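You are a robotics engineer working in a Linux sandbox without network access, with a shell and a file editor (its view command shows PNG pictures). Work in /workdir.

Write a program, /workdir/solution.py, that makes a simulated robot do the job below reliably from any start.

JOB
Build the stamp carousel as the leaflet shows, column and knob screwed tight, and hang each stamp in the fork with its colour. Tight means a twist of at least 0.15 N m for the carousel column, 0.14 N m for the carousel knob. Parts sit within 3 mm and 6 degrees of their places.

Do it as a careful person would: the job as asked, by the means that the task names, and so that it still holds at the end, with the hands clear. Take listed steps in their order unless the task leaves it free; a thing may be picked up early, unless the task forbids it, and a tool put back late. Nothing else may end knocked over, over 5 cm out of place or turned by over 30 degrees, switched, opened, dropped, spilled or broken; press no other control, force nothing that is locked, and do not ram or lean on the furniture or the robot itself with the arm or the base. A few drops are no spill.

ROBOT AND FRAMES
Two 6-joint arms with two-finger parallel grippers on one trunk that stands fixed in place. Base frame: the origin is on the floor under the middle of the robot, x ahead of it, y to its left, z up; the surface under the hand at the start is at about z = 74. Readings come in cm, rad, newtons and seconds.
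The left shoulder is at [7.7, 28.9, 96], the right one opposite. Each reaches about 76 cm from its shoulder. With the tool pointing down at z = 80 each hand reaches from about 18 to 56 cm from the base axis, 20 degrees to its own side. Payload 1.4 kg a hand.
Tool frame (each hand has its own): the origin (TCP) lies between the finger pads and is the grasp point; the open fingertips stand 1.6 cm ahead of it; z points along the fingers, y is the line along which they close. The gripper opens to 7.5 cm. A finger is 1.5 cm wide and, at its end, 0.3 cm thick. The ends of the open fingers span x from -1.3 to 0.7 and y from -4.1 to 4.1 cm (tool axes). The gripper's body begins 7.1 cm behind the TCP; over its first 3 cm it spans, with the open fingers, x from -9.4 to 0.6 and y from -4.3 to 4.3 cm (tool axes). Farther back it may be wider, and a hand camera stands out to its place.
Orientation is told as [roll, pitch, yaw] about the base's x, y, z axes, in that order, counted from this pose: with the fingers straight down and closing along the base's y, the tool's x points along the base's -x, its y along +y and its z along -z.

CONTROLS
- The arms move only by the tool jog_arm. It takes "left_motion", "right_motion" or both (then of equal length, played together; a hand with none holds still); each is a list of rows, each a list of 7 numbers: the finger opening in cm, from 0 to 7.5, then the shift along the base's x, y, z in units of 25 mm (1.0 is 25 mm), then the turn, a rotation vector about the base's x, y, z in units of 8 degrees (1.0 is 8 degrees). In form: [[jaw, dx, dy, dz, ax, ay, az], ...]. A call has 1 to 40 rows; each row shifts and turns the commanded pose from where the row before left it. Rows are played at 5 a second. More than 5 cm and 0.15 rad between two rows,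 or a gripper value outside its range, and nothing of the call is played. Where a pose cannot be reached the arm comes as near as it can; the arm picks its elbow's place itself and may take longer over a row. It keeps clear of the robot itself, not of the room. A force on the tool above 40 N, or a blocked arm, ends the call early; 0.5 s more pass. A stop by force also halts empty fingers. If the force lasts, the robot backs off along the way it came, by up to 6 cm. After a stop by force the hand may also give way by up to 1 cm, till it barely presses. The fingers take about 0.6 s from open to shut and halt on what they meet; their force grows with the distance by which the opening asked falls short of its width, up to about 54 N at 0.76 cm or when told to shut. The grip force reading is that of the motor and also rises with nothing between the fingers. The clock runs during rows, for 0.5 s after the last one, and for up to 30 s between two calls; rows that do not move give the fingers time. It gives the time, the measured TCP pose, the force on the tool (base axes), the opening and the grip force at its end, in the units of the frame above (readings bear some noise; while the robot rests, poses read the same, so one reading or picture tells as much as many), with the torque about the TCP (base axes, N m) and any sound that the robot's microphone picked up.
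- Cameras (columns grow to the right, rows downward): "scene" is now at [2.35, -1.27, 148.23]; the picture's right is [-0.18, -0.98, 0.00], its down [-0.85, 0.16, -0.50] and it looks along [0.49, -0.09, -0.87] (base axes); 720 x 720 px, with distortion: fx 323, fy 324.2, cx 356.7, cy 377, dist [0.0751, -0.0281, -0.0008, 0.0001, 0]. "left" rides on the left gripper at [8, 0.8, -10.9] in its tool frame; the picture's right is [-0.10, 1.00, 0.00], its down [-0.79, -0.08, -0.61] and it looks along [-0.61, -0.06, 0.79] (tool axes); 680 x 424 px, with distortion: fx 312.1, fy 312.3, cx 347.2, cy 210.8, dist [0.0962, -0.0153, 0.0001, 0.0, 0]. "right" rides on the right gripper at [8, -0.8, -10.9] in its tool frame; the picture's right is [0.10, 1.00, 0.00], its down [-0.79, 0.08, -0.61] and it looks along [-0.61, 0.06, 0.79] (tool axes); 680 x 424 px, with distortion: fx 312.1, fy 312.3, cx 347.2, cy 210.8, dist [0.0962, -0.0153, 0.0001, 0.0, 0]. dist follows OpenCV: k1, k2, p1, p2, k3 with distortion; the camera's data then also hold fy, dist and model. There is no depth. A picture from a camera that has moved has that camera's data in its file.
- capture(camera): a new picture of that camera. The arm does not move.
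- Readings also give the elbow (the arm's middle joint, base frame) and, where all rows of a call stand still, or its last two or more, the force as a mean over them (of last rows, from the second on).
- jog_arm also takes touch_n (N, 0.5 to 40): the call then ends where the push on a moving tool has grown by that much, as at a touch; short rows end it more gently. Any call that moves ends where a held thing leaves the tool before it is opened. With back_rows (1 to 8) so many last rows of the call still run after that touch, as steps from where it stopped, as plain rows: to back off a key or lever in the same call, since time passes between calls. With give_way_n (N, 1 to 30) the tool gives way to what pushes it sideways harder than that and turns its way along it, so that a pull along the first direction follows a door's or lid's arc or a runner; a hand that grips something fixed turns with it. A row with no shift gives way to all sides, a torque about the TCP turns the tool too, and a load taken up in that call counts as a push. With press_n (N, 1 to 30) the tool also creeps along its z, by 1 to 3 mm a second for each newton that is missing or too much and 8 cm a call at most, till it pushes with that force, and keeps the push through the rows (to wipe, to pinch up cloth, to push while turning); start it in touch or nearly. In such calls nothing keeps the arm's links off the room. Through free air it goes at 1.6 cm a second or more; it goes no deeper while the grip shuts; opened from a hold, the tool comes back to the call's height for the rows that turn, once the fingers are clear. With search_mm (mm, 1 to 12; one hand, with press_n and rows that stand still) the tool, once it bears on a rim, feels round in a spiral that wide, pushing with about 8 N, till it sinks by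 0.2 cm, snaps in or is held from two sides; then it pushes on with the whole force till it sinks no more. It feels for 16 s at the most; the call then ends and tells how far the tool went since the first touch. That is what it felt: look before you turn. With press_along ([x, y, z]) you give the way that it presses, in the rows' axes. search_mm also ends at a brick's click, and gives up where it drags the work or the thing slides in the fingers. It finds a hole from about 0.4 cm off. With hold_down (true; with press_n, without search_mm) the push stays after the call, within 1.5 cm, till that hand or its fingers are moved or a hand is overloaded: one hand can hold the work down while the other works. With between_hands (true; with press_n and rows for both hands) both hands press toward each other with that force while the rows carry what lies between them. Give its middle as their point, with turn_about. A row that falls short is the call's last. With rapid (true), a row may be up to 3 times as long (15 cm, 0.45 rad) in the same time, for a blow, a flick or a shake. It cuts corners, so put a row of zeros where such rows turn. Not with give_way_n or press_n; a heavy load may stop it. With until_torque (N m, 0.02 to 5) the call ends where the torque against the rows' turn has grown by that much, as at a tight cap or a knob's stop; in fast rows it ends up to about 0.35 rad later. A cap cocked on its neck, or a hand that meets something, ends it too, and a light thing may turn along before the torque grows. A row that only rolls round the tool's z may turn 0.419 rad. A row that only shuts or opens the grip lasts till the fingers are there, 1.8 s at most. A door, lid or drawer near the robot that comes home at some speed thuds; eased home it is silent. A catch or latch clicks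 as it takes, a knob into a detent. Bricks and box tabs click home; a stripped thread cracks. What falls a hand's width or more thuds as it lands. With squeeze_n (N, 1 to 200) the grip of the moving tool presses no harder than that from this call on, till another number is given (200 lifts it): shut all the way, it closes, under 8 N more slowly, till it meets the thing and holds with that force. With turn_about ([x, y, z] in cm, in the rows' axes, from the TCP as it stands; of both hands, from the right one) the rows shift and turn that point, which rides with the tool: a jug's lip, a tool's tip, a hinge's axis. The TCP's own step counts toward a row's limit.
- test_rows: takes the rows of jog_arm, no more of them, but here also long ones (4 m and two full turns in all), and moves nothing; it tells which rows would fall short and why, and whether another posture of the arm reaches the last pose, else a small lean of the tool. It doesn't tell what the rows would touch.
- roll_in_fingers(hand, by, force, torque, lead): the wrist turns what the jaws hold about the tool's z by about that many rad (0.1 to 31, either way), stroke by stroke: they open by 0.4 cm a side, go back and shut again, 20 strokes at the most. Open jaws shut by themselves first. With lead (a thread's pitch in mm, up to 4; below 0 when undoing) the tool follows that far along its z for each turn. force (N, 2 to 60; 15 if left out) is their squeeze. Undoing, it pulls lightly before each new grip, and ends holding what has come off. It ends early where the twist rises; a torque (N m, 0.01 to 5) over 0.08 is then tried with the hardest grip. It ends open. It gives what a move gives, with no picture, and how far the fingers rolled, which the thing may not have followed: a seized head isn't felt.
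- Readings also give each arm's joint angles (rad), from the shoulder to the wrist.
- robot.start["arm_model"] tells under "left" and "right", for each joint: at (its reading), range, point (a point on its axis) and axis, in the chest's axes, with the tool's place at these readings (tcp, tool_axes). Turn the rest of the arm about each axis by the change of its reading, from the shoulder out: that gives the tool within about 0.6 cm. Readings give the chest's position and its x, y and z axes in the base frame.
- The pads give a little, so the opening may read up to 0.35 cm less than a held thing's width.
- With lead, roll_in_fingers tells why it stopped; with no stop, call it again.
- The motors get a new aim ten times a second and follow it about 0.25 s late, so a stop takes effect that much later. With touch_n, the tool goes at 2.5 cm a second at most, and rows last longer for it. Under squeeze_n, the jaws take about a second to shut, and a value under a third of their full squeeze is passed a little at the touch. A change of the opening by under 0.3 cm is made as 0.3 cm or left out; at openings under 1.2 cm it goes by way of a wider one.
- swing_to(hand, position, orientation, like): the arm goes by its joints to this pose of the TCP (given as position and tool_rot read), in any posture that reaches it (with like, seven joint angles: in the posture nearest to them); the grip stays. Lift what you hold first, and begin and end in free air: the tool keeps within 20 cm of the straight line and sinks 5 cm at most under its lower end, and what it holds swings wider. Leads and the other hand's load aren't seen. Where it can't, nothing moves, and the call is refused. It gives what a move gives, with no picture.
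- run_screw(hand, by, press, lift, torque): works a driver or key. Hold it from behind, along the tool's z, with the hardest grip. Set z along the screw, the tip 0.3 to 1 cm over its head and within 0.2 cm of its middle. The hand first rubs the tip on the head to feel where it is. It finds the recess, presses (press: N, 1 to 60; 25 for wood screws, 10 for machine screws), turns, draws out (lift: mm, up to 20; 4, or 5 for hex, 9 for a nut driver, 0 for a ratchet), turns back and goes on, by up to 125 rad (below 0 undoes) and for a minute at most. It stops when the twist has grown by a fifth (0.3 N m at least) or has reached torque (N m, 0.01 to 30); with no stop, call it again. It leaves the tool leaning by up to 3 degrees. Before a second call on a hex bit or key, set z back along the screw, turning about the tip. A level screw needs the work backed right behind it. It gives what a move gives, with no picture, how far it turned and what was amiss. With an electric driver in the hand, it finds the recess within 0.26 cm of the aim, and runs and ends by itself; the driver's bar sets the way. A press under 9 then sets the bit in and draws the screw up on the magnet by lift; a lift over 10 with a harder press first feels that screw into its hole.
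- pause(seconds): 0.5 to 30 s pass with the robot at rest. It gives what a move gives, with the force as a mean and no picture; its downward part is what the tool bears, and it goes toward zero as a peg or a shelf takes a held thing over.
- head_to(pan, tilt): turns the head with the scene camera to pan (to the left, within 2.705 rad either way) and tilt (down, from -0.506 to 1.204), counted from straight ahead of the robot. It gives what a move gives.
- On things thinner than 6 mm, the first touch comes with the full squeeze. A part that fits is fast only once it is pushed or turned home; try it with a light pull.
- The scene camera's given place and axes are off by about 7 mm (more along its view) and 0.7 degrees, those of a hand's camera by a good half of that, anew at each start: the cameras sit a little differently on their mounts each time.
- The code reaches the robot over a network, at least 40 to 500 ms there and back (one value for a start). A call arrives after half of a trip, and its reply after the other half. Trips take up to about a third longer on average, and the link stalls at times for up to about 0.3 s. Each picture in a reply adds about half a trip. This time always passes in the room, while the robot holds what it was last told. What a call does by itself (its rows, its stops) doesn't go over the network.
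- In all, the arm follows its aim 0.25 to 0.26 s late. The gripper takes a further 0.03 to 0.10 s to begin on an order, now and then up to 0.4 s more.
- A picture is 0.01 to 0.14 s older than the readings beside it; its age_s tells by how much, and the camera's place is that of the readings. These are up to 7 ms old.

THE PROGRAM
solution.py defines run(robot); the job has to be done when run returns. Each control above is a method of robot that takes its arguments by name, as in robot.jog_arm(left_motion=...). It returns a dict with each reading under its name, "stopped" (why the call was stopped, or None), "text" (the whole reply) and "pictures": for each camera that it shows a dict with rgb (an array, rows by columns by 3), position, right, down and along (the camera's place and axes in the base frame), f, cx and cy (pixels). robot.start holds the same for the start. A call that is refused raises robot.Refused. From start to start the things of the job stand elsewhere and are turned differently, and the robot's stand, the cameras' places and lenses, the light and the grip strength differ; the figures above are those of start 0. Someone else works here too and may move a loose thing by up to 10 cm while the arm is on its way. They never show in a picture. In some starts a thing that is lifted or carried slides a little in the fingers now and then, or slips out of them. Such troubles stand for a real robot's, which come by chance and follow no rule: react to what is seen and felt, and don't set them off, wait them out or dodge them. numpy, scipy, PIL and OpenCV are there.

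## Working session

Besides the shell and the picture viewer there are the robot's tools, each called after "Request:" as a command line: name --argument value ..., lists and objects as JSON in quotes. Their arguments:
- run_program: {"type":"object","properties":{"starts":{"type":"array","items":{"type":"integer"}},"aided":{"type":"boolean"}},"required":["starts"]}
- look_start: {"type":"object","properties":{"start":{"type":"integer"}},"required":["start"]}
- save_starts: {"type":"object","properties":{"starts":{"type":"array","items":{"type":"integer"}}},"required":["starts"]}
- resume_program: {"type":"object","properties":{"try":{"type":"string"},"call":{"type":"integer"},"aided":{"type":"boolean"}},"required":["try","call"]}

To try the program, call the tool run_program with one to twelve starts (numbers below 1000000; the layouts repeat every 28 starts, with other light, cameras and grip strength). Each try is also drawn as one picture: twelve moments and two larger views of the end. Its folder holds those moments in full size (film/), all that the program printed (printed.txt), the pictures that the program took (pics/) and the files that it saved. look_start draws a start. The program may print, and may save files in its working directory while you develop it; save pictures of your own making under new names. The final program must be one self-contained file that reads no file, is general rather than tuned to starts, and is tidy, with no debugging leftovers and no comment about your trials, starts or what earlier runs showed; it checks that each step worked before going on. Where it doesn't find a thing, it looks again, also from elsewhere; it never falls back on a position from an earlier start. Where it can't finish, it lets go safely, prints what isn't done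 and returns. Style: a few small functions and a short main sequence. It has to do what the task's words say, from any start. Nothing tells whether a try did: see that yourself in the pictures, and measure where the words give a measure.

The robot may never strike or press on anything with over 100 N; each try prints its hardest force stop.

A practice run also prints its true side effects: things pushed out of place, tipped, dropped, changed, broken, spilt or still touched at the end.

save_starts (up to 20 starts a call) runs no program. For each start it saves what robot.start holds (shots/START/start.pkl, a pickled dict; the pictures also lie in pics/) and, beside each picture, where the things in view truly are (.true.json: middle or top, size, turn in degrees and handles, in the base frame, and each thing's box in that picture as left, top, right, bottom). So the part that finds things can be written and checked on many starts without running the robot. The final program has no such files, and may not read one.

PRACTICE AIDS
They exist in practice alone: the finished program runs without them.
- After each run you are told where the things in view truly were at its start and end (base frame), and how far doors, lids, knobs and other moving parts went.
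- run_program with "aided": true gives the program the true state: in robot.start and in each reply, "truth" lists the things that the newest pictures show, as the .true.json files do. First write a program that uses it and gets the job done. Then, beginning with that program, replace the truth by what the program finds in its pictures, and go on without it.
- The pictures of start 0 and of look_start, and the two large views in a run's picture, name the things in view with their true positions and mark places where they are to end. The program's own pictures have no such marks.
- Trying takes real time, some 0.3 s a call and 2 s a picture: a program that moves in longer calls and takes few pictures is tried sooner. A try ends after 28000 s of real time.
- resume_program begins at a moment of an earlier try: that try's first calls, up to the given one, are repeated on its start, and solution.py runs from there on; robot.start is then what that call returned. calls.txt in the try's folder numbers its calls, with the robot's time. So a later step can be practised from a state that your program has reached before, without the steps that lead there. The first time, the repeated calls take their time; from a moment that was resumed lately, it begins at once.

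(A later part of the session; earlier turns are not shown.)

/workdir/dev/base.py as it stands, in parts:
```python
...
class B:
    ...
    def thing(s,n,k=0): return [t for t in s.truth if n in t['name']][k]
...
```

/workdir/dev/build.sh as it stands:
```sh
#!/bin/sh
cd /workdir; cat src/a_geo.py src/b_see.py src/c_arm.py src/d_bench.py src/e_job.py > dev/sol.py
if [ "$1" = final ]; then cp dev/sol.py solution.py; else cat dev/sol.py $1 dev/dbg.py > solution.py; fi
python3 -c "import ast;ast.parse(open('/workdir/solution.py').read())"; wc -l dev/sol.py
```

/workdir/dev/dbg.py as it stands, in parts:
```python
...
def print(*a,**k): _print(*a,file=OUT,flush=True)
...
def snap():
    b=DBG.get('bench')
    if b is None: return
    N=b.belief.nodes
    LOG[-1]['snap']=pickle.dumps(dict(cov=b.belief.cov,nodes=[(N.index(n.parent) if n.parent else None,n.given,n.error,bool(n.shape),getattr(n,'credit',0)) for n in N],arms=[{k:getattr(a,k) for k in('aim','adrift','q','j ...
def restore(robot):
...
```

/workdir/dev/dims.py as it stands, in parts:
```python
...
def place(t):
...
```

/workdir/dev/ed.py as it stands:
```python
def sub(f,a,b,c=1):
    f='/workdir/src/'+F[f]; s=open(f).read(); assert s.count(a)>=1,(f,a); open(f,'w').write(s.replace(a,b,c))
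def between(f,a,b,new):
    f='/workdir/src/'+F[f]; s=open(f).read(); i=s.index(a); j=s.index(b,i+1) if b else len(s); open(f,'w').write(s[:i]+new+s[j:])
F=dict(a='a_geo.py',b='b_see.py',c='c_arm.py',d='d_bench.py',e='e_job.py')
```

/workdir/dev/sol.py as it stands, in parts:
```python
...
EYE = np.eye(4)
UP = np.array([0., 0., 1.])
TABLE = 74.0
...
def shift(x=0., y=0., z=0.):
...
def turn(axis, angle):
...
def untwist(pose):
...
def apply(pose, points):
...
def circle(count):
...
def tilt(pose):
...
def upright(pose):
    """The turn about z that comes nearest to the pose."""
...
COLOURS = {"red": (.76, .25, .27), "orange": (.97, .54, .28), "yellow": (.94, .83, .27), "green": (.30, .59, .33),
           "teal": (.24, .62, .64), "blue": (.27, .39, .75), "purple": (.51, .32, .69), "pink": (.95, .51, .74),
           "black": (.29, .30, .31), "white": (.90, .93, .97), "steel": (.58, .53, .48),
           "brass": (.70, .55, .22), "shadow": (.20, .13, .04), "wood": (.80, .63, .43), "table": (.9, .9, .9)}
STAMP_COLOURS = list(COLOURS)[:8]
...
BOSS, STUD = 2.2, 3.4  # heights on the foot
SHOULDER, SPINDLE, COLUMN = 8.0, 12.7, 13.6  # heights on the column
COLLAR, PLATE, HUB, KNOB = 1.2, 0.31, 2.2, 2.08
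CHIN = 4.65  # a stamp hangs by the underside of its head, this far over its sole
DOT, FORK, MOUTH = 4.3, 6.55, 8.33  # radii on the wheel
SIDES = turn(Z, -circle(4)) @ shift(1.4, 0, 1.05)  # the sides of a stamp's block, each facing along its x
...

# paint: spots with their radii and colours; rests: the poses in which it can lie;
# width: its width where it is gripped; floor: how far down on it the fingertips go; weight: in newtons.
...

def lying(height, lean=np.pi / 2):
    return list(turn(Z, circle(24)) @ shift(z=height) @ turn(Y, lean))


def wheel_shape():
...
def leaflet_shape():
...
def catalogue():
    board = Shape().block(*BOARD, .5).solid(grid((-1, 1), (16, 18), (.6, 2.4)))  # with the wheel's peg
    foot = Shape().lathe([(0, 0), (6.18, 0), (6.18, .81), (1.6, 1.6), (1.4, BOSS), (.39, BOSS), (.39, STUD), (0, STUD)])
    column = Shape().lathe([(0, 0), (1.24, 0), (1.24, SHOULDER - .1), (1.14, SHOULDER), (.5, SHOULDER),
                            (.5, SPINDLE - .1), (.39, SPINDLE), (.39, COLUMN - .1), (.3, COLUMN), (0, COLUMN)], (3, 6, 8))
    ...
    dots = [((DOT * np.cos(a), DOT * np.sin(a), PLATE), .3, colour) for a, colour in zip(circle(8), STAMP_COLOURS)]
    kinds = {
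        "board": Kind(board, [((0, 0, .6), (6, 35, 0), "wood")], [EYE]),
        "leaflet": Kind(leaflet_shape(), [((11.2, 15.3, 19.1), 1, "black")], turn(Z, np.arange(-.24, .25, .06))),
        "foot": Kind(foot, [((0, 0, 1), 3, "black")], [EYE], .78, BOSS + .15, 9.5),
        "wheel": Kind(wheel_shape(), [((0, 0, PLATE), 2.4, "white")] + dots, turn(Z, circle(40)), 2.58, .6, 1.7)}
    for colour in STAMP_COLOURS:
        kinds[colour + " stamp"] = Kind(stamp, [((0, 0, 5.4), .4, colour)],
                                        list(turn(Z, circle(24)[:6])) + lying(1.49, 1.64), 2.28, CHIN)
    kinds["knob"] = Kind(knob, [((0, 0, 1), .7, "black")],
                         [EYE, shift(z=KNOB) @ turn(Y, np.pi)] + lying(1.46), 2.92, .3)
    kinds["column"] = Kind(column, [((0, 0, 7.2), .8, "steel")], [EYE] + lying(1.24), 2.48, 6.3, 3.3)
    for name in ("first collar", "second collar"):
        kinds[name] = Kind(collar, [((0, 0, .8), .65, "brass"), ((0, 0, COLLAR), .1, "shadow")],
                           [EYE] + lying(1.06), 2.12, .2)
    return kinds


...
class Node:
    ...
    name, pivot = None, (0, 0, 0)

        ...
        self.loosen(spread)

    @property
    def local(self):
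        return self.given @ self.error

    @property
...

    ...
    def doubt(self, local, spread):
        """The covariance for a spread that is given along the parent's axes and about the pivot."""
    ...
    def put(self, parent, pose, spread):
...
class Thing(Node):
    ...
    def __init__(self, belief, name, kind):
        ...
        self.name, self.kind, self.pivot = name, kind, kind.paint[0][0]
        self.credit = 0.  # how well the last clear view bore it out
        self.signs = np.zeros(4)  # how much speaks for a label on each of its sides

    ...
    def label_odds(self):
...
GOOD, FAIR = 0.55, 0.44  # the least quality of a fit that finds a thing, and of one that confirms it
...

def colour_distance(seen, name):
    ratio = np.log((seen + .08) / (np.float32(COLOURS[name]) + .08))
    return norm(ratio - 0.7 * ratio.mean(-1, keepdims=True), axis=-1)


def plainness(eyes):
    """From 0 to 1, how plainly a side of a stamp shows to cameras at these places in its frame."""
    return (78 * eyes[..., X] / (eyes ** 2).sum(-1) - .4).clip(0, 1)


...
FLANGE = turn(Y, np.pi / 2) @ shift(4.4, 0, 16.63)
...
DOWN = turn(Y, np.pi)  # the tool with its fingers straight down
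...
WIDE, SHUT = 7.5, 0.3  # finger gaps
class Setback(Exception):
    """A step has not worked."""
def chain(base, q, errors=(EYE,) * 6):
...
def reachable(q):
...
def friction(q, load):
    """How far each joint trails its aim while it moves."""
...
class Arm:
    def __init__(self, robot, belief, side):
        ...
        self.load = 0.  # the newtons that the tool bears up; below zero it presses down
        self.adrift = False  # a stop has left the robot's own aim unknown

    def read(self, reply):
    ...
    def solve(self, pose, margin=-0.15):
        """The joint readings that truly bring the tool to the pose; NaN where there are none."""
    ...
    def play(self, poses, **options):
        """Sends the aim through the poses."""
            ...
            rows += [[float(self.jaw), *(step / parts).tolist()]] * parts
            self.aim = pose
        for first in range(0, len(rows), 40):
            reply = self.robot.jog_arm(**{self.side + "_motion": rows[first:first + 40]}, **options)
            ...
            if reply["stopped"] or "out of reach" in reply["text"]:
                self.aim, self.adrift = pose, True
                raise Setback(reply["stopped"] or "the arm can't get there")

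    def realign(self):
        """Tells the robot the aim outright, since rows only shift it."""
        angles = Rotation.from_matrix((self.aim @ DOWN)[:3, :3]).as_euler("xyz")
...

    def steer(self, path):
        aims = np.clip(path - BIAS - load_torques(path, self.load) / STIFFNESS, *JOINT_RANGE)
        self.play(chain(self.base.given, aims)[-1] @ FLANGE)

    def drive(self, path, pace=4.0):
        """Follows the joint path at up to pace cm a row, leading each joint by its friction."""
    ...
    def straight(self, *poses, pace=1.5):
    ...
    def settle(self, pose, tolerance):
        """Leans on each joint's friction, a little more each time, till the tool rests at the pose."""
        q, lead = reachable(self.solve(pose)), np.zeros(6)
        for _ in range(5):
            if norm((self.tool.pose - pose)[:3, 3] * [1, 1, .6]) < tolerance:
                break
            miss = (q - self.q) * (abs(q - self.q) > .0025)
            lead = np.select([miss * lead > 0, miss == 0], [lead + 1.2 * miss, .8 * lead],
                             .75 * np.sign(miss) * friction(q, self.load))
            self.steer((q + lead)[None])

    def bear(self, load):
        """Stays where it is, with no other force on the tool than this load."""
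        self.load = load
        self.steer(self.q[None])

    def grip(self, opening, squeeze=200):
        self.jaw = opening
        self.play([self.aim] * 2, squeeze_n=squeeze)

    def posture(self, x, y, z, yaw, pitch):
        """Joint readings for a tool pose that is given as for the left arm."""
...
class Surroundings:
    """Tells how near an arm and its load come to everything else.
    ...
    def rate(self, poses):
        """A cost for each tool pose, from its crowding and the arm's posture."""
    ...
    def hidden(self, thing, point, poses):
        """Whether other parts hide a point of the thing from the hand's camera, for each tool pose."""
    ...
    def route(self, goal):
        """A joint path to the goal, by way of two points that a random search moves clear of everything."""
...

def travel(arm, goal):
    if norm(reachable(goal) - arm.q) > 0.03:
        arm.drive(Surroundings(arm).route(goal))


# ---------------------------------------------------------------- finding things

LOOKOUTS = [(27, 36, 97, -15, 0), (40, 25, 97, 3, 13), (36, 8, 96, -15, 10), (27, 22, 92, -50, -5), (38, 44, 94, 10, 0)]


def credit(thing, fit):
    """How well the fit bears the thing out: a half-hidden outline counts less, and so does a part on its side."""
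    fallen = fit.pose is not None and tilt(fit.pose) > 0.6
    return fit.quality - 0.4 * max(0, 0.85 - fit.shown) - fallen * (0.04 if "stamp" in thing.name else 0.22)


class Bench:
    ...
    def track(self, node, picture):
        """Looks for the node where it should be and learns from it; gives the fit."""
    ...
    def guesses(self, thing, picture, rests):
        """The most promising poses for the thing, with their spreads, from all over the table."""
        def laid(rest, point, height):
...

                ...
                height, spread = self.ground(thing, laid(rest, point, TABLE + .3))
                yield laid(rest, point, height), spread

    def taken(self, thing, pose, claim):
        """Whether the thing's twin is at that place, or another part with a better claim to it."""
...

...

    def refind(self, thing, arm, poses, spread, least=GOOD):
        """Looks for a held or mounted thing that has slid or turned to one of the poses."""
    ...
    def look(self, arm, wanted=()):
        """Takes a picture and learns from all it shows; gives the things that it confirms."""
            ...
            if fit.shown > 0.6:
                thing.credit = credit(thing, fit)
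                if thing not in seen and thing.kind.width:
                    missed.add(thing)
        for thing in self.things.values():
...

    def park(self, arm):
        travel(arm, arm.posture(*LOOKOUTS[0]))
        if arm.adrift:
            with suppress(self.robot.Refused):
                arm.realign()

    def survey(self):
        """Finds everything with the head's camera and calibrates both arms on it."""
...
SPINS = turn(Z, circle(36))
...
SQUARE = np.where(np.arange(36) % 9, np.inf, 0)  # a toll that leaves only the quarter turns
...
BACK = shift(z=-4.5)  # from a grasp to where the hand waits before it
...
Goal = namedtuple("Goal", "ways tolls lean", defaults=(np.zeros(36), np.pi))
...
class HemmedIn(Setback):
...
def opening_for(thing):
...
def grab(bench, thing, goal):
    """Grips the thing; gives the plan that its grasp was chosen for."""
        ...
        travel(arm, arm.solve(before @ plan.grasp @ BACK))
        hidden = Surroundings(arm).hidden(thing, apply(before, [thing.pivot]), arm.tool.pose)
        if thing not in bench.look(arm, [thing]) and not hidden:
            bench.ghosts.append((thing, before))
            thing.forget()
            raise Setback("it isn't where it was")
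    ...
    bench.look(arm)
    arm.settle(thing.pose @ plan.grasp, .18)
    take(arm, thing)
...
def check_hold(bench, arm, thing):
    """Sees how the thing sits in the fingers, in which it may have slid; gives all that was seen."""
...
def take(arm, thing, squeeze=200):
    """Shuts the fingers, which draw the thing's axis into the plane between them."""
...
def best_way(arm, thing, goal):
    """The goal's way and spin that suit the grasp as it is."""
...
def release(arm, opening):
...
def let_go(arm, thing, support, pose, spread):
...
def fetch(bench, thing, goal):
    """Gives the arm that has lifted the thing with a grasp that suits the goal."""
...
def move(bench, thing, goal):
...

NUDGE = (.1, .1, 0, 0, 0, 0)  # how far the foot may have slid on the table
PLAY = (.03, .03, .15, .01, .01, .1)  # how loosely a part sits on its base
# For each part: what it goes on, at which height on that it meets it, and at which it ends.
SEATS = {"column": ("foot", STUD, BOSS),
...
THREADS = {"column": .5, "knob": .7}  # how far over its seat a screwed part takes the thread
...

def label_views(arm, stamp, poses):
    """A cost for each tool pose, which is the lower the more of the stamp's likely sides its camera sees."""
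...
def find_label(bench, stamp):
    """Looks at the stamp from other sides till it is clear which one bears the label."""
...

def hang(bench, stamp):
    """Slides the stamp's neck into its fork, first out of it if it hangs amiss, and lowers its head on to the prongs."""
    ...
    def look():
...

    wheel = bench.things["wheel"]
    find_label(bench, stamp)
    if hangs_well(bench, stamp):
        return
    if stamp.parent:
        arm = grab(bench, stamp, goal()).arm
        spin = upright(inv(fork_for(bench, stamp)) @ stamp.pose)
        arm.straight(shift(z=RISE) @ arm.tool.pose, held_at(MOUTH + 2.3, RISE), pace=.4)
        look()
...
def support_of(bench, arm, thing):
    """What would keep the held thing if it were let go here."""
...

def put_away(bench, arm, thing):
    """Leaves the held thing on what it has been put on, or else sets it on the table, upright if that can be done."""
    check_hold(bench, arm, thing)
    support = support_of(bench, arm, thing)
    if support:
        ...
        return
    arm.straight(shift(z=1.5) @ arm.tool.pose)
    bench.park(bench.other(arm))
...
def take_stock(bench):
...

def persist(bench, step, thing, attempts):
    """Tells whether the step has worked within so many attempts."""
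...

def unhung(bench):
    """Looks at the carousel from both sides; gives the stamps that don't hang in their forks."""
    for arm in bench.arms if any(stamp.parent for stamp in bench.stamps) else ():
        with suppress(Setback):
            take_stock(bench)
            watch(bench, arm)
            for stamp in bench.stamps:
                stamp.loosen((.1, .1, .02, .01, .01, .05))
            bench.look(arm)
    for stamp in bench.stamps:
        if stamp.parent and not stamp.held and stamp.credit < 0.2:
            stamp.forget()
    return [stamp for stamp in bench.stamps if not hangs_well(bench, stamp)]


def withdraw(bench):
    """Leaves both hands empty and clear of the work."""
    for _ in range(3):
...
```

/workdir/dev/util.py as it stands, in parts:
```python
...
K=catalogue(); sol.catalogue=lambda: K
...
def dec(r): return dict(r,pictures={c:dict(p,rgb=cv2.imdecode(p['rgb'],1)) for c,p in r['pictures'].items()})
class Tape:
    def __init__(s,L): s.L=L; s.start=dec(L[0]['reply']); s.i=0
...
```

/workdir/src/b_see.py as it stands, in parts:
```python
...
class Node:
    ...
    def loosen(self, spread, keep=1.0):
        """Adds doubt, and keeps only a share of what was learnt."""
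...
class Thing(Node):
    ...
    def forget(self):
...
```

```bash
cd /workdir/dev; python3 - <<'E'
from ed import *
# ---- colours
between('b','def colour_distance','def plainness','''def colour_distance(seen, name):
    """How unlike the named colour the seen ones are; lacquer looks the deeper the less sheen lies on it."""
    ratios = [np.log((seen + .08) / (np.float32(COLOURS[name]) + .08 - sheen))
              for sheen in ((0, .1, .2) if name in STAMP_COLOURS else (0,))]
    return np.min([norm(ratio - 0.7 * ratio.mean(-1, keepdims=True), axis=-1) for ratio in ratios], axis=0)


''')
# ---- kinds know their places
between('a','# paint: spots','def lying','''# paint: spots with their radii and colours; rests: the poses in which it can lie; width: its width where it is
# gripped; floor: how far down on it the fingertips go; weight: in newtons; base: what it goes on; place: where on that.
Kind = namedtuple("Kind", "shape paint rests width floor weight base place", defaults=(None,) * 5)


''')
between('a','    kinds = {','    return kinds','''    kinds = {
        "board": Kind(board, [((0, 0, .6), (6, 35, 0), "wood")], [EYE]),
        "leaflet": Kind(leaflet_shape(), [((11.2, 15.3, 19.1), 1, "black")], turn(Z, np.arange(-.24, .25, .06))),
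        "foot": Kind(foot, [((0, 0, 1), 3, "black")], [EYE], .78, BOSS + .15, 9.5),
        "wheel": Kind(wheel_shape(), [((0, 0, PLATE), 2.4, "white")] + dots, turn(Z, circle(40)),
                      2.58, .6, 1.7, "column", shift(z=SHOULDER + COLLAR))}
    for colour, fork in zip(STAMP_COLOURS, turn(Z, circle(8))):
        kinds[colour + " stamp"] = Kind(stamp, [((0, 0, 5.4), .4, colour)], [*turn(Z, circle(24)[:6]), *lying(1.49, 1.64)],
                                        2.28, CHIN, .25, "wheel", fork @ shift(FORK, 0, PLATE - CHIN))
    kinds["knob"] = Kind(knob, [((0, 0, 1), .7, "black")], [EYE, shift(z=KNOB) @ turn(Y, np.pi), *lying(1.46)],
                         2.92, .3, .25, "column", shift(z=SPINDLE))
    kinds["column"] = Kind(column, [((0, 0, 7.2), .8, "steel")], [EYE, *lying(1.24)], 2.48, 6.3, 3.3, "foot", shift(z=BOSS))
    for name, height in (("first collar", SHOULDER), ("second collar", SHOULDER + COLLAR + HUB)):
        kinds[name] = Kind(collar, [((0, 0, .8), .65, "brass"), ((0, 0, COLLAR), .1, "shadow")], [EYE, *lying(1.06)],
                           2.12, .2, .25, "column", shift(z=height))
''')
sub('a',"    return list(turn(Z, circle(24)) @ shift(z=height) @ turn(Y, lean))","    return turn(Z, circle(24)) @ shift(z=height) @ turn(Y, lean)")
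between('b','        self.credit = 0.  # how well','    @property\n    def held','''        self.credit = self.record = 0.  # how well the last clear view bore it out, and the best one
        self.handled = False
        self.signs = np.zeros(4)  # how much speaks for a label on each of its sides

    @cached_property
    def base(self):
        return next(node for node in self.belief.nodes if node.name == self.kind.base)

    @property
    def home(self):
        return self.base.pose @ self.kind.place

''')
# ---- search
sub('d','''        """The most promising poses for the thing, with their spreads, from all over the table."""''','''        """The most promising poses for the thing from all over the table, each with its parent and spread."""''')
sub('d',"                yield laid(rest, point, height), spread","                yield None, laid(rest, point, height), spread")
between('d','    def taken(','    def refind(','''    def homes(self, thing):
        """The poses on the carousel at which the thing may have been left, each with its parent and spread."""
        return [(thing.base, thing.home @ rest, LOOSE) for rest in thing.kind.rests
                if thing.handled and thing.kind.base and tilt(rest) < 1]

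    def ruled_out(self, thing, pose, claim):
        """Whether that place is its twin's, or another part's by a better claim, or has twice proved empty."""
        pivot = apply(pose, [thing.pivot])
        for other in self.things.values():
            if other.shape and other.kind.width and other is not thing:
                gap = norm(apply(other.pose, other.shape.skin) - pivot, axis=1).min()
                if other.kind.paint == thing.kind.paint and gap < .8 or other.credit > claim + 0.1 and gap < 1:
                    return True
        return claim < SURE and sum(ghost is thing and norm(place - pivot) < 1.5 for ghost, place in self.ghosts) > 1

    def search(self, thing, picture):
        """Looks for the thing all over the picture; tells whether it fits somewhere better than where it was."""
        best, found = max(thing.credit + 0.04, GOOD), None
        groups = [[rest for rest in thing.kind.rests if (tilt(rest) < 1) == standing] for standing in (True, False)]
        for guesses in [self.homes(thing)] + [self.guesses(thing, picture, rests) for rests in groups if rests]:
            for parent, pose, spread in guesses if best < 0.76 else ():
                fit = picture.fit(thing, thing.kind.shape, pose, thing.doubt(pose, spread))
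                claim = credit(thing, fit) + 0.1 * bool(parent)
                if claim > best and (parent or not self.ruled_out(thing, fit.pose, claim)):
                    best, found = claim, (parent, fit.pose, spread)
        if found:
            same_sides = norm(((found[1] @ SIDES)[:, None] - thing.pose @ SIDES)[..., 3], axis=2) < .9 * bool(thing.shape)
            thing.shape, thing.credit, thing.record, thing.signs = thing.kind.shape, best, best, same_sides @ thing.signs
            thing.put(*found)
            self.track(thing, picture)
        return bool(found)

''')
sub('d',"                thing.credit = credit(thing, fit)\n","                thing.credit = credit(thing, fit)\n                thing.record = max(thing.record, thing.credit)\n")
sub('d',"\n\n\ndef credit(","\nLOOSE = (.2, .2, .5, .04, .04, .1)  # the spread of a part that has been left on its base unfinished\nSURE = 0.7  # the credit that mere shadows and look-alikes don't reach\n\n\ndef credit(")
between('d','    def park(','    def survey(','''    def park(self, arm):
        if travel(arm, arm.posture(*LOOKOUTS[0])):
            with suppress(self.robot.Refused):
                arm.realign()

''')
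# ---- arm
sub('c',"        self.adrift = False  # a stop has left the robot's own aim unknown\n","")
sub('c',"                self.aim, self.adrift = pose, True\n","                self.aim = pose\n")
sub('c',"        self.adrift = False\n","")
sub('c','''"""Tells the robot the aim outright, since rows only shift it."""''','''"""Tells the robot the aim outright, since rows only shift it and stops and loads displace it."""''')
sub('c',"    def steer(self, path):","    def steer(self, path, **options):")
sub('c',"        self.play(chain(self.base.given, aims)[-1] @ FLANGE)","        self.play(chain(self.base.given, aims)[-1] @ FLANGE, **options)")
between('c','        q, lead = reachable(self.solve(pose))','    def bear(','''        q, lead = reachable(self.solve(pose)), np.zeros(6)
        drag = friction(q, self.load)
        for _ in range(5):
            distance = norm((self.tool.pose - pose)[:3, 3] * [1, 1, .6])
            if distance > 2.2:
                raise Setback("the hand is far from where it should be")
            if distance < tolerance:
                break
            miss = (q - self.q) * (abs(q - self.q) > .0025)
            lead = np.select([miss * lead > 0, miss == 0], [lead + 1.2 * miss, .8 * lead], .75 * np.sign(miss) * drag)
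            self.steer((q + lead.clip(-2 * drag, 2 * drag))[None])

''')
sub('c',"        self.play([self.aim] * 2, squeeze_n=squeeze)","        self.steer(np.array([self.q] * 2), squeeze_n=squeeze)")
between('c','def travel(',None,'''def travel(arm, goal):
    """Takes the arm to these joint readings; tells whether it had to move."""
    if norm(reachable(goal) - arm.q) < 0.04:
        return False
    arm.drive(Surroundings(arm).route(goal))
    return True


''')
E
sed -i "s/'aim','adrift',/'aim',/" dbg.py; grep -n adrift *.py | grep -v sol.py | cut -c1-100; tail -c 300 ../src_024/c_arm.py; head -3 ../src/d_bench.py
```

```text
clip(best[2] + RANDOM.normal(size=(2, 6)) * RANDOM.choice([.04, .1, .25]), *inside))
            best = min(best, other, key=lambda w: w[0])
        raise Setback("no clear way")


def travel(arm, goal):
    if norm(reachable(goal) - arm.q) > 0.03:
        arm.drive(Surroundings(arm).route(goal))


# ---------------------------------------------------------------- finding things

LOOKOUTS = [(27, 36, 97, -15, 0), (40, 25, 97, 3, 13), (36, 8, 96, -15, 10), (27, 22, 92, -50, -5), (38, 44, 94, 10, 0)]
```

```bash
cd /workdir/dev; python3 - <<'E'
from ed import *
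between('e','        hidden = Surroundings(arm).hidden(','            thing.forget()','''        if thing not in bench.look(arm, [thing]) and (thing.record < SURE or thing.credit < 0.25):
            bench.ghosts.append((thing, apply(before, [thing.pivot])))
''')
between('e','# For each part: what it goes on','def label_views','''THREADS = {"column": .5, "knob": .7}  # how far over its place a screwed part takes the thread
DRAG = 0.14  # the most N m that the wrist's friction shows on a free stroke
RISE = 1.3  # how far over the wheel a stamp's head is kept on its way along the fork
SWING = (.02, .02, 0, .02, .02, .08)  # how far the wheel may have rocked and turned unnoticed


def offset(part):
    """How far the part is from its place."""
    return (inv(part.home) @ part.pose)[:3, 3]


def entry(part):
    """How far over its place the part meets the top of its base."""
    return part.base.kind.shape.skin[:, Z].max() - part.kind.place[Z, 3]


def over(part, height, x=0., y=0.):
    """The tool pose that holds the part so high over its place."""
    return part.home @ shift(x, y, height) @ upright(inv(part.home) @ part.pose) @ inv(part.local)


def watch(bench, arm):
    """Brings the idle hand's camera to where it sees the carousel from the side."""
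    poses = (shift(*bench.things["foot"].pose[:2, 3], TABLE + 17) @ turn(Z, -arm.sign * np.radians(np.arange(50, 115, 10)))
             @ shift(-19) @ turn(Y, -np.radians(42)) @ DOWN)
    arm.grip(WIDE)
    travel(arm, arm.solve(poses[Surroundings(arm).rate(poses).argmin()]))


def line_up(bench, arm, part):
    """Holds the part right over its base, as both hands' cameras see it."""
    bench.things["foot"].loosen(NUDGE)
    for attempt in range(4):
        if part.base not in check_hold(bench, arm, part) | bench.look(bench.other(arm)):
            raise Setback(f"the {part.base.name} isn't where it was")
        if attempt and norm(offset(part)[:2]) < .12:
            break
        arm.reach(over(part, entry(part) + .6), .1)


def swivel(arm, axis, start, way, angle=4.4):
    """Turns the tool from the start about the axis, clockwise or back, by the angle or as far as the wrist goes."""
    path = arm.solve(axis @ turn(Z, -way * np.arange(0, angle, .05)) @ inv(axis) @ start)
    arm.drive(path[:max(1, np.cumprod(way * path[:, 5] < 1.9).sum())])


def stroke(arm, part, press):
    arm.load = -press
    swivel(arm, part.home, over(part, offset(part)[Z]), 1, 1.4)


def holds_fast(arm, part):
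    """Tries the part in the hand with a light pull."""
    start, arm.load = arm.tool.pose, part.kind.weight
    arm.straight(shift(z=1.2) @ start, pace=.5)
    arm.bear(arm.load)
    return arm.tool.pose[Z, 3] < start[Z, 3] + .7


def takes_thread(arm, part):
    stroke(arm, part, 3)
    if holds_fast(arm, part):
        return True
    swivel(arm, part.home, arm.tool.pose, -1)
    return False


def goes_down(arm, part, height, radius):
    """Lowers the part along the axis; with a radius, it feels round for the way with a light push."""
    arm.straight(over(part, height - .4), pace=.3)
    if radius:
        ring = np.arange(0, 8 * np.pi, .4)
        x, y = radius * np.sin(ring / 8) * [np.cos(ring), np.sin(ring)]
        arm.drive(arm.solve(over(part, offset(part)[Z] - .35, x, y)), .3)
        arm.straight(over(part, height - .4), pace=.3)
    return offset(part)[Z] < height + .3


def sink(arm, part, height):
    if not any(goes_down(arm, part, height, radius) and (part.name not in THREADS or takes_thread(arm, part))
               for radius in (0, .45, .7, .9)):
        raise Setback("it doesn't go on")


def bring(bench, part):
    """Gives the arm that holds the part, lined up over its base or still on it from an earlier attempt."""
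    mounted, screwed = part.parent, part.name in THREADS
    goal = Goal((part.home @ shift(z=[entry(part) + 2, 0]))[None], lean=0 if screwed else np.pi)
    if mounted:
        arm = grab(bench, part, goal).arm
    else:
        arm = fetch(bench, part, goal)
        travel(arm, arm.solve(best_way(arm, part, goal)[0] @ inv(part.local)))
    watch(bench, bench.other(arm))
    if not mounted:
        if screwed:
            swivel(arm, part.home, arm.tool.pose, -1)
        line_up(bench, arm, part)
    return arm


def leave_in_place(bench, arm, part):
    let_go(arm, part, part.base, over(part, 0) @ part.local, PLAY)
    bench.things["foot"].loosen(NUDGE)
    if part not in bench.look(bench.other(arm)) | bench.look(arm) or norm(offset(part)) > .25:
        raise Setback("it isn't in its place")


def slip_on(bench, part):
    """Lowers the part past the column's thread and the step below it, and on to its place."""
    arm = bring(bench, part)
    for height in (entry(part) - .7, entry(part) - (COLUMN - SPINDLE) - .7, 0):
        if not height or offset(part)[Z] > height > 0:
            sink(arm, part, height)
    leave_in_place(bench, arm, part)


def grip_anew(bench, arm, part, depth, squeeze):
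    """Lets go of the part on its thread, turns the wrist back and grips it again."""
    start = over(part, offset(part)[Z])
    arm.bear(0)
    arm.grip(opening_for(part))
    part.put(part.base, start @ part.local, PLAY)
    swivel(arm, part.home, start, -1)
    bench.things["foot"].loosen(NUDGE)
    bench.look(arm)
    bench.look(bench.other(arm))
    hand = inv(part.pose) @ arm.tool.pose
    arm.reach(part.pose @ shift(*depth * UP - hand[:3, 3]) @ hand, .2)
    take(arm, part, squeeze)


def screw_on(bench, part):
    """Turns the part down stroke by stroke, till the fingers slip on it, which they do before the thread takes harm."""
    started = part.parent
    arm = bring(bench, part)
    if not started:
        sink(arm, part, THREADS[part.name])
    depth, squeeze, resistance = inv(part.local)[Z, 3], 23, 0
    arm.grip(0, squeeze)
    for _ in range(45):
        stroke(arm, part, 5)
        if arm.gap < SHUT:
            raise Setback("it has slipped out of the fingers")
        if arm.torque > DRAG:
            squeeze, resistance = squeeze + 4, resistance + arm.torque - .1
        if resistance > .22:
            return leave_in_place(bench, arm, part)
        if arm.q[5] > 1.6 or arm.torque > DRAG:
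            grip_anew(bench, arm, part, depth, squeeze)
    raise Setback("it doesn't get tight")


def fork_for(stamp, radius, rise):
    return stamp.home @ shift(np.subtract(radius, FORK), 0, rise)


def hangs_well(stamp, share=.9):
    """Whether the stamp is in its fork with its label outward, within this share of 3 mm and 6 degrees."""
    middle = shift(z=3.2)
    miss = untwist(inv(stamp.home @ SPINS[9 * stamp.signs.argmax()] @ middle) @ stamp.pose @ middle)
    return bool(stamp.shape) and max(norm(miss[:3]) / .3, abs(miss[3 + Z]) / np.radians(6)) < share


''')
E
python3 - <<'E'
import sys; sys.path.insert(0,'/workdir/dev')
from util import *
print(COLUMN-.7-(SHOULDER+COLLAR+HUB), SPINDLE-.7-(SHOULDER+COLLAR+HUB), K['foot'].shape.skin[:,2].max(), K['column'].shape.skin[:,2].max())
E
```

```text
1.5000000000000018 0.6000000000000014 3.4000000000000004 13.500000000000002
```

```bash
cd /workdir/dev; python3 - <<'E'
from ed import *
sub('e','arm.reach(','arm.settle(',2)
sub('e',"    return part.base.kind.shape.skin[:, Z].max() - part.kind.place[Z, 3]","    return (STUD if part.kind.base == \"foot\" else COLUMN) - part.kind.place[Z, 3]")
sub('c','''            distance = norm((self.tool.pose - pose)[:3, 3] * [1, 1, .6])
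            if distance > 2.2:
                raise Setback("the hand is far from where it should be")
            if distance < tolerance:
''','''            if norm((self.tool.pose - pose)[:3, 3] * [1, 1, .6]) < tolerance:
''')
sub('e','''    bench.look(arm)
    arm.settle(thing.pose @ plan.grasp, .18)
''','''    bench.look(arm)
    if norm((thing.pose @ plan.grasp - arm.tool.pose)[:3, 3]) > 2:
        arm.straight(arm.tool.pose @ BACK)
        raise Setback("it has moved")
    arm.settle(thing.pose @ plan.grasp, .18)
''')
between('e','def hang(','def put_away(','''def slide_in(bench, arm, stamp, spin):
    """Slides the stamp's neck into its fork and lowers its head on to the prongs; tells whether it got there."""
    def held_at(radius, rise):
        return fork_for(stamp, radius, rise) @ spin @ inv(stamp.local)

    travel(arm, arm.solve(held_at(MOUTH + 2.3, RISE)))
    check_fork(bench, arm, stamp)
    arm.straight(held_at(MOUTH + 1.2, RISE))
    arm.settle(held_at(MOUTH + 1.2, RISE), .2)
    arm.straight(held_at(FORK, RISE), pace=.5)
    check_fork(bench, arm, stamp)
    for _ in range(3):
        if not in_fork(stamp) or hangs_well(stamp, .6):
            break
        arm.settle(held_at(FORK, .5), .12)
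        arm.straight(held_at(FORK, -.15), pace=.3)
        check_fork(bench, arm, stamp)
    return in_fork(stamp)


def slide_out(arm, stamp):
    """Lifts the stamp off the prongs and draws it out of its fork."""
    lifted = shift(z=RISE - offset(stamp)[Z]) @ arm.tool.pose
    arm.straight(lifted, shift(*stamp.home[:3, X] * (MOUTH + 2.3 - FORK - offset(stamp)[X])) @ lifted, pace=.4)


def hang(bench, stamp):
    """Hangs the stamp with its label outward; one that hangs amiss is taken out first."""
    def goal():
        return Goal(fork_for(stamp, [MOUTH + 2.3, FORK], [RISE, .8])[None],
                    SQUARE + 100 * (stamp.label_odds.max() - stamp.label_odds).repeat(9))

    find_label(bench, stamp)
    if hangs_well(stamp):
        return
    arm = grab(bench, stamp, goal()).arm if stamp.parent else fetch(bench, stamp, goal())
    for _ in range(3):
        if norm(offset(stamp)) < 3.5:
            slide_out(arm, stamp)
            check_fork(bench, arm, stamp)
        if slide_in(bench, arm, stamp, inv(goal().ways[0, 0]) @ best_way(arm, stamp, goal())[0]):
            break
    else:
        slide_out(arm, stamp)
        raise Setback("it doesn't go into its fork")
    let_go(arm, stamp, stamp.base, levelled(stamp, 0), (.2, .2, .05, .02, .02, .1))
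    stamp.base.loosen(SWING)
    seen = bench.look(arm)
    bench.park(arm)
    if stamp not in seen | bench.look(None) or not hangs_well(stamp):
        raise Setback("it isn't in its place")


# ---------------------------------------------------------------- the job

def supported(arm, thing):
    """Whether its base would keep the held thing if it were let go here."""
    if not thing.kind.base or "stamp" in thing.name:
        return thing.kind.base and in_fork(thing)
    x, y, z = offset(thing) - entry(thing) * UP
    return np.hypot(x, y) < .8 and (z < -.4 or thing.name in THREADS and z < .4 and holds_fast(arm, thing))


''')
between('e','    support = support_of(bench, arm, thing)','    arm.straight(shift(z=1.5) @ arm.tool.pose)','''    if supported(arm, thing):
        let_go(arm, thing, thing.base, levelled(thing, offset(thing)[Z] / 2), LOOSE)
        return
''')
sub('e','def label_views(','''def levelled(part, height):
    """The pose that a part comes to on its base, so high over its place, when the fingers no longer tilt it."""
    x, y, _ = apply(inv(part.home) @ part.pose, [part.kind.floor * UP])[0]
    return over(part, height, x, y) @ part.local


def in_fork(stamp):
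    return norm((levelled(stamp, offset(stamp)[Z]) - stamp.home)[:3, 3] * [1, 1, .3]) < 1.1


def check_fork(bench, arm, stamp):
    """Sees the held stamp and the wheel, with the head's camera and the other hand's if its own doesn't show both."""
    wheel, idle = stamp.base, bench.other(arm)
    wheel.loosen(SWING)
    if wheel not in check_hold(bench, arm, stamp) and wheel not in bench.look(None):
        watch(bench, idle)
        if wheel not in bench.look(idle):
            raise Setback("the wheel isn't as it was")


def label_views(''')
between('e','    wheel = bench.things["wheel"]\n    if wheel not in bench.look(None, [','def persist(','''    wheel = bench.things["wheel"]
    if wheel not in bench.look(None, [thing for thing in bench.things.values() if not thing.shape]) and wheel.parent:
        bench.things["foot"].loosen(10 * NUDGE)
        if wheel not in bench.look(None):
            bench.refind(wheel, None, wheel.pose @ wheel.kind.rests, (.1, .1, .1, .02, .02, .1))


''')
sub('e',"NUDGE = (.1, .1, 0, 0, 0, 0)","NUDGE = np.array([.1, .1, 0, 0, 0, 0])")
between('e','def unhung(','def withdraw(','''def unhung(bench):
    """Looks at the carousel from both sides and from above; gives the stamps that don't hang in their forks."""
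    unseen = {stamp for stamp in bench.stamps if stamp.parent is stamp.base}
    for arm in bench.arms if unseen else ():
        with suppress(Setback):
            take_stock(bench)
            unseen -= bench.look(None)
            watch(bench, arm)
            for stamp in bench.stamps:
                stamp.loosen((.1, .1, .02, .01, .01, .05))
            unseen -= bench.look(arm)
    for stamp in unseen:
        stamp.forget()
    return [stamp for stamp in bench.stamps if stamp.held or not hangs_well(stamp)]


''')
E
./build.sh; python3 -m pyflakes sol.py 2>&1 | head; cat fake.py
```

```text
1661 dev/sol.py
python3.13: No module named pyflakes
# fake.py run... : the whole job offline with an ideal robot and no pictures, from the state after the survey
from util import *
import sol,builtins
def state(run):
    L=load(run); I=[i for i,e in enumerate(L) if 'snap' in e]
    if I: b=revive(L,I[0])
    else:
        tp=Tape(L); b=Bench(tp); I=[i for i,e in enumerate(L) if e['name']=='capture']
        for j in (0,2,7): LOOK(b,tp.seek(b,I[j]),[t for t in b.things.values() if j==0 or t.kind.width or not t.shape])
    return b
LOOK=Bench.look; OUT=[]; S=dict(rows=0,strokes=0)
def steer(a,path):
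    S['rows']+=len(path)+3; q=np.clip(path[-1],*JOINT_RANGE)
    if abs(q-path[-1]).max()>.05 and (a.tool.pose[2,3]<93): OUT.append('CLIP%d'%abs(q-path[-1]).argmax())
    a.take_pose(chain(a.base.given,q)[-1]@FLANGE)
    if a.load<0: S['strokes']+=1
    a.torque=1 if a.load<0 and S['strokes']%5==0 else 0
def grip(a,o,squeeze=200): a.jaw=a.gap=o; a.tool.shape=hand_shape(round(o,1))
def take(a,t,squeeze=200):
    grip(a,t.kind.width); a.jaw=0; t.put(a.tool,t.pose,(.1,)*6)
    P=a.tool.pose; OUT.append('%s%d'%(a.side[0].upper(),np.degrees(np.pi-tilt(P))))
def check_hold(b,a,t): return b.look(a)
def wrapf(n):
    old=getattr(sol,n)
    def f(b,*a):
        OUT.append('stop' if n=='set_down' else '|'+a[0].name[:4]); return old(b,*a)
    setattr(sol,n,f); return f
def persist(b,step,t,attempts):
    if not t.shape: OUT.append('|%s UNSEEN'%t.name[:4]); return False
    for k in range(2):
        try: sol.take_stock(b); step(b,t); return True
        except Setback as e: OUT.append('!'+str(e)[:14]+str(t.pose[:3,3].round().astype(int).tolist()))
    return False
def setup():
    Arm.steer=steer; Arm.grip=grip; sol.take=take; sol.check_hold=check_hold; sol.holds_fast=lambda a,p:True
    Bench.look=lambda b,a,w=():{t for t in b.things.values() if t.shape}
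    old=sol.travel
    def travel(a,g):
        if a.jaw: grip(a,a.jaw)
        old(a,g)
    sol.travel=travel
    return {n:wrapf(n) for n in 'set_foot screw_on slip_on hang set_down'.split()}
if __name__=='__main__':
    W=setup()
    for run in sys.argv[1:]:
        t0=time.time(); b=state(run); OUT.clear(); S['rows']=0
        for n,step in ASSEMBLY.items():
            if not persist(b,W[step.__name__],b.things[n],1): break
        else:
            todo=list(b.stamps)
            for t in todo: t.signs=4*np.eye(4)[RANDOM.integers(4)]
            for _ in range(2): todo=[t for t in todo if not persist(b,W['hang'],t,1) and t.shape]
        print(run[4:],b.things['foot'].pose[:2,3].round(),'%ds'%(time.time()-t0),' '.join(OUT),flush=True)
```

```bash
cd /workdir/dev; python3 - <<'E'
from ed import *
sub('e','levelled(thing, offset(thing)[Z] / 2), LOOSE','levelled(thing, .3), LOOSE')
E
cat > lint.py <<'E'
# undefined and unused names, long lines
import ast,builtins,re,sys
s=open('/workdir/dev/sol.py').read(); t=ast.parse(s); import sol,dis,types
def walk(c):
    yield c
    for k in c.co_consts:
        if isinstance(k,types.CodeType): yield from walk(k)
for c in walk(compile(s,'sol','exec')):
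    for i in dis.get_instructions(c):
        if i.opname=='LOAD_GLOBAL' and not hasattr(sol,i.argval) and not hasattr(builtins,i.argval): print('undefined',c.co_name,i.argval)
for n in {n.name for n in ast.walk(t) if isinstance(n,(ast.FunctionDef,ast.ClassDef))}|{k for k in vars(sol) if k[0]!='_'}:
    if len(re.findall(r'\b'+n+r'\b',s))<2 and n not in('run','__init__'): print('unused',n)
for f in ast.walk(t):
    if isinstance(f,ast.FunctionDef):
        used={n.id for n in ast.walk(f) if isinstance(n,ast.Name) and isinstance(n.ctx,ast.Load)}
        for a in [a.arg for a in f.args.args]+[n.id for n in ast.walk(f) if isinstance(n,ast.Name) and isinstance(n.ctx,ast.Store)]:
            if a not in used and a not in('self','_'): print('unused local',f.name,a)
print('long',[(i+1,len(l)) for i,l in enumerate(s.split('\n')) if len(l)>120])
E
./build.sh; python3 lint.py; sed -i 's/^def steer(a,path):/def steer(a,path,**k):/; s/Arm.steer=steer;/Arm.steer=steer; Arm.realign=lambda a:0;/; s/^        old(a,g)/        return old(a,g)/' fake.py; (python3 fake.py 019_start3 &  python3 det2.py | grep -v '^ *$'; wait)
```

```text
1661 dev/sol.py
long [(220, 122), (233, 123), (237, 124), (573, 122), (593, 121), (899, 123), (938, 122), (959, 125), (964, 132), (994, 122), (995, 121), (1015, 132), (1098, 122), (1104, 125), (1125, 127), (1147, 122), (1311, 123)]
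1 0 12.8s 15 teal:MISS orange:0.1/1/35 knob:0.2/20/0 
1 7 0.5s 9  
2 0 13.2s 16 second:0.7/52/0 
2 7 1.9s 10 second:0.5/40/0 
3 0 13.1s 16 second:0.5/89/0 
3 7 1.1s 9  
4 0 12.3s 16 knob:0.3/17/0 
4 7 2.7s 10  
5 0 12.6s 16 orange:0.0/0/-11 knob:0.2/20/0 
5 7 2.1s 9 knob:17.7/-17/0 
10 0 13.6s 16  
10 7 1.5s 11  
16 0 12.8s 16 knob:0.2/26/0 
16 7 0.9s 10  
20 0 12.7s 15 blue:MISS orange:0.4/16/-8 knob:0.8/36/0 
20 7 1.2s 10 knob:0.5/36/0 Traceback (most recent call last):
  File "/workdir/dev/fake.py", line 48, in <module>
    if not persist(b,W[step.__name__],b.things[n],1): break
           ~~~~~~~^^^^^^^^^^^^^^^^^^^^^^^^^^^^^^^^^^
  File "/workdir/dev/fake.py", line 31, in persist
    try: sol.take_stock(b); step(b,t); return True
         ~~~~~~~~~~~~~~^^^
  File "/workdir/dev/sol.py", line 1591, in take_stock
    bench.park(arm)
    ~~~~~~~~~~^^^^^
  File "/workdir/dev/sol.py", line 1057, in park
    with suppress(self.robot.Refused):
                  ^^^^^^^^^^^^^^^^^^
AttributeError: 'Tape' object has no attribute 'Refused'
```

```bash
cd /workdir/dev; sed -i 's/^class Tape:/class Tape:\n    Refused=KeyError/' util.py; mkdir -p /tmp/old; cat ../src_024/*.py > /tmp/old/sol.py; sed 's#/workdir/dev#/tmp/old#' util.py > /tmp/old/util.py; cp det2.py /tmp/old/; (python3 fake.py 019_start3 & (cd /tmp/old; python3 det2.py | grep -v '^ *$'); wait)
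```

```text
start3 [33. -6.] 54s |foot L25 stop |colu R0 !it has slipped[33, -6, 76] |colu !no hand can ge[0, 0, 8]
1 0 14.3s 15 teal:MISS orange:0.1/0/34 purple:0.1/0/-19 knob:0.2/26/0 
1 7 0.9s 9  
2 0 14.1s 16 first:0.9/39/0 second:0.6/49/0 
2 7 2.6s 10 second:0.2/46/0 
3 0 14.2s 16  
3 7 1.6s 9  
4 0 12.2s 16 knob:0.3/17/0 
4 7 3.7s 10  
5 0 14.9s 16 knob:0.2/19/0 
5 7 1.7s 9 knob:17.7/-17/0 
10 0 13.3s 16  
10 7 1.4s 11  
16 0 13.3s 16 knob:0.3/37/0 
16 7 0.9s 10  
20 0 13.0s 15 blue:MISS knob:0.8/39/0 second:1.3/75/0 
20 7 1.7s 10 knob:0.6/25/0 
```

```bash
cd /workdir/dev; sed -i 's/^def grip(a,o,squeeze=200): a.jaw=a.gap=o; a.tool.shape=hand_shape(round(o,1))/def grip(a,o,squeeze=200): a.jaw=o; a.gap=o or a.gap; a.tool.shape=hand_shape(round(a.gap,1))/' fake.py; (python3 fake.py 019_start3 & python3 fake.py 019_start8; wait)
```

```text
start8 [33. -6.] 64s |foot L20 stop |colu R0 R0 |firs R23 |whee L25 |seco R14 |knob R29 stop R0 R0 |red  L4 |teal L35 |oran R14 |blue R28 stop R14 |yell L29 |purp R14 |gree L30 |pink R14
start3 [33. -6.] 184s |foot L25 stop |colu R0 R0 |firs R24 |whee L25 |seco R14 |knob R0 R0 |red  L20 |teal L19 |oran R5 |blue R31 stop R33 stop R9 |yell L35 |purp R14 |gree R30 |pink R19
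```

```bash
cd /workdir
dev/build.sh
```

```text
1661 dev/sol.py
```

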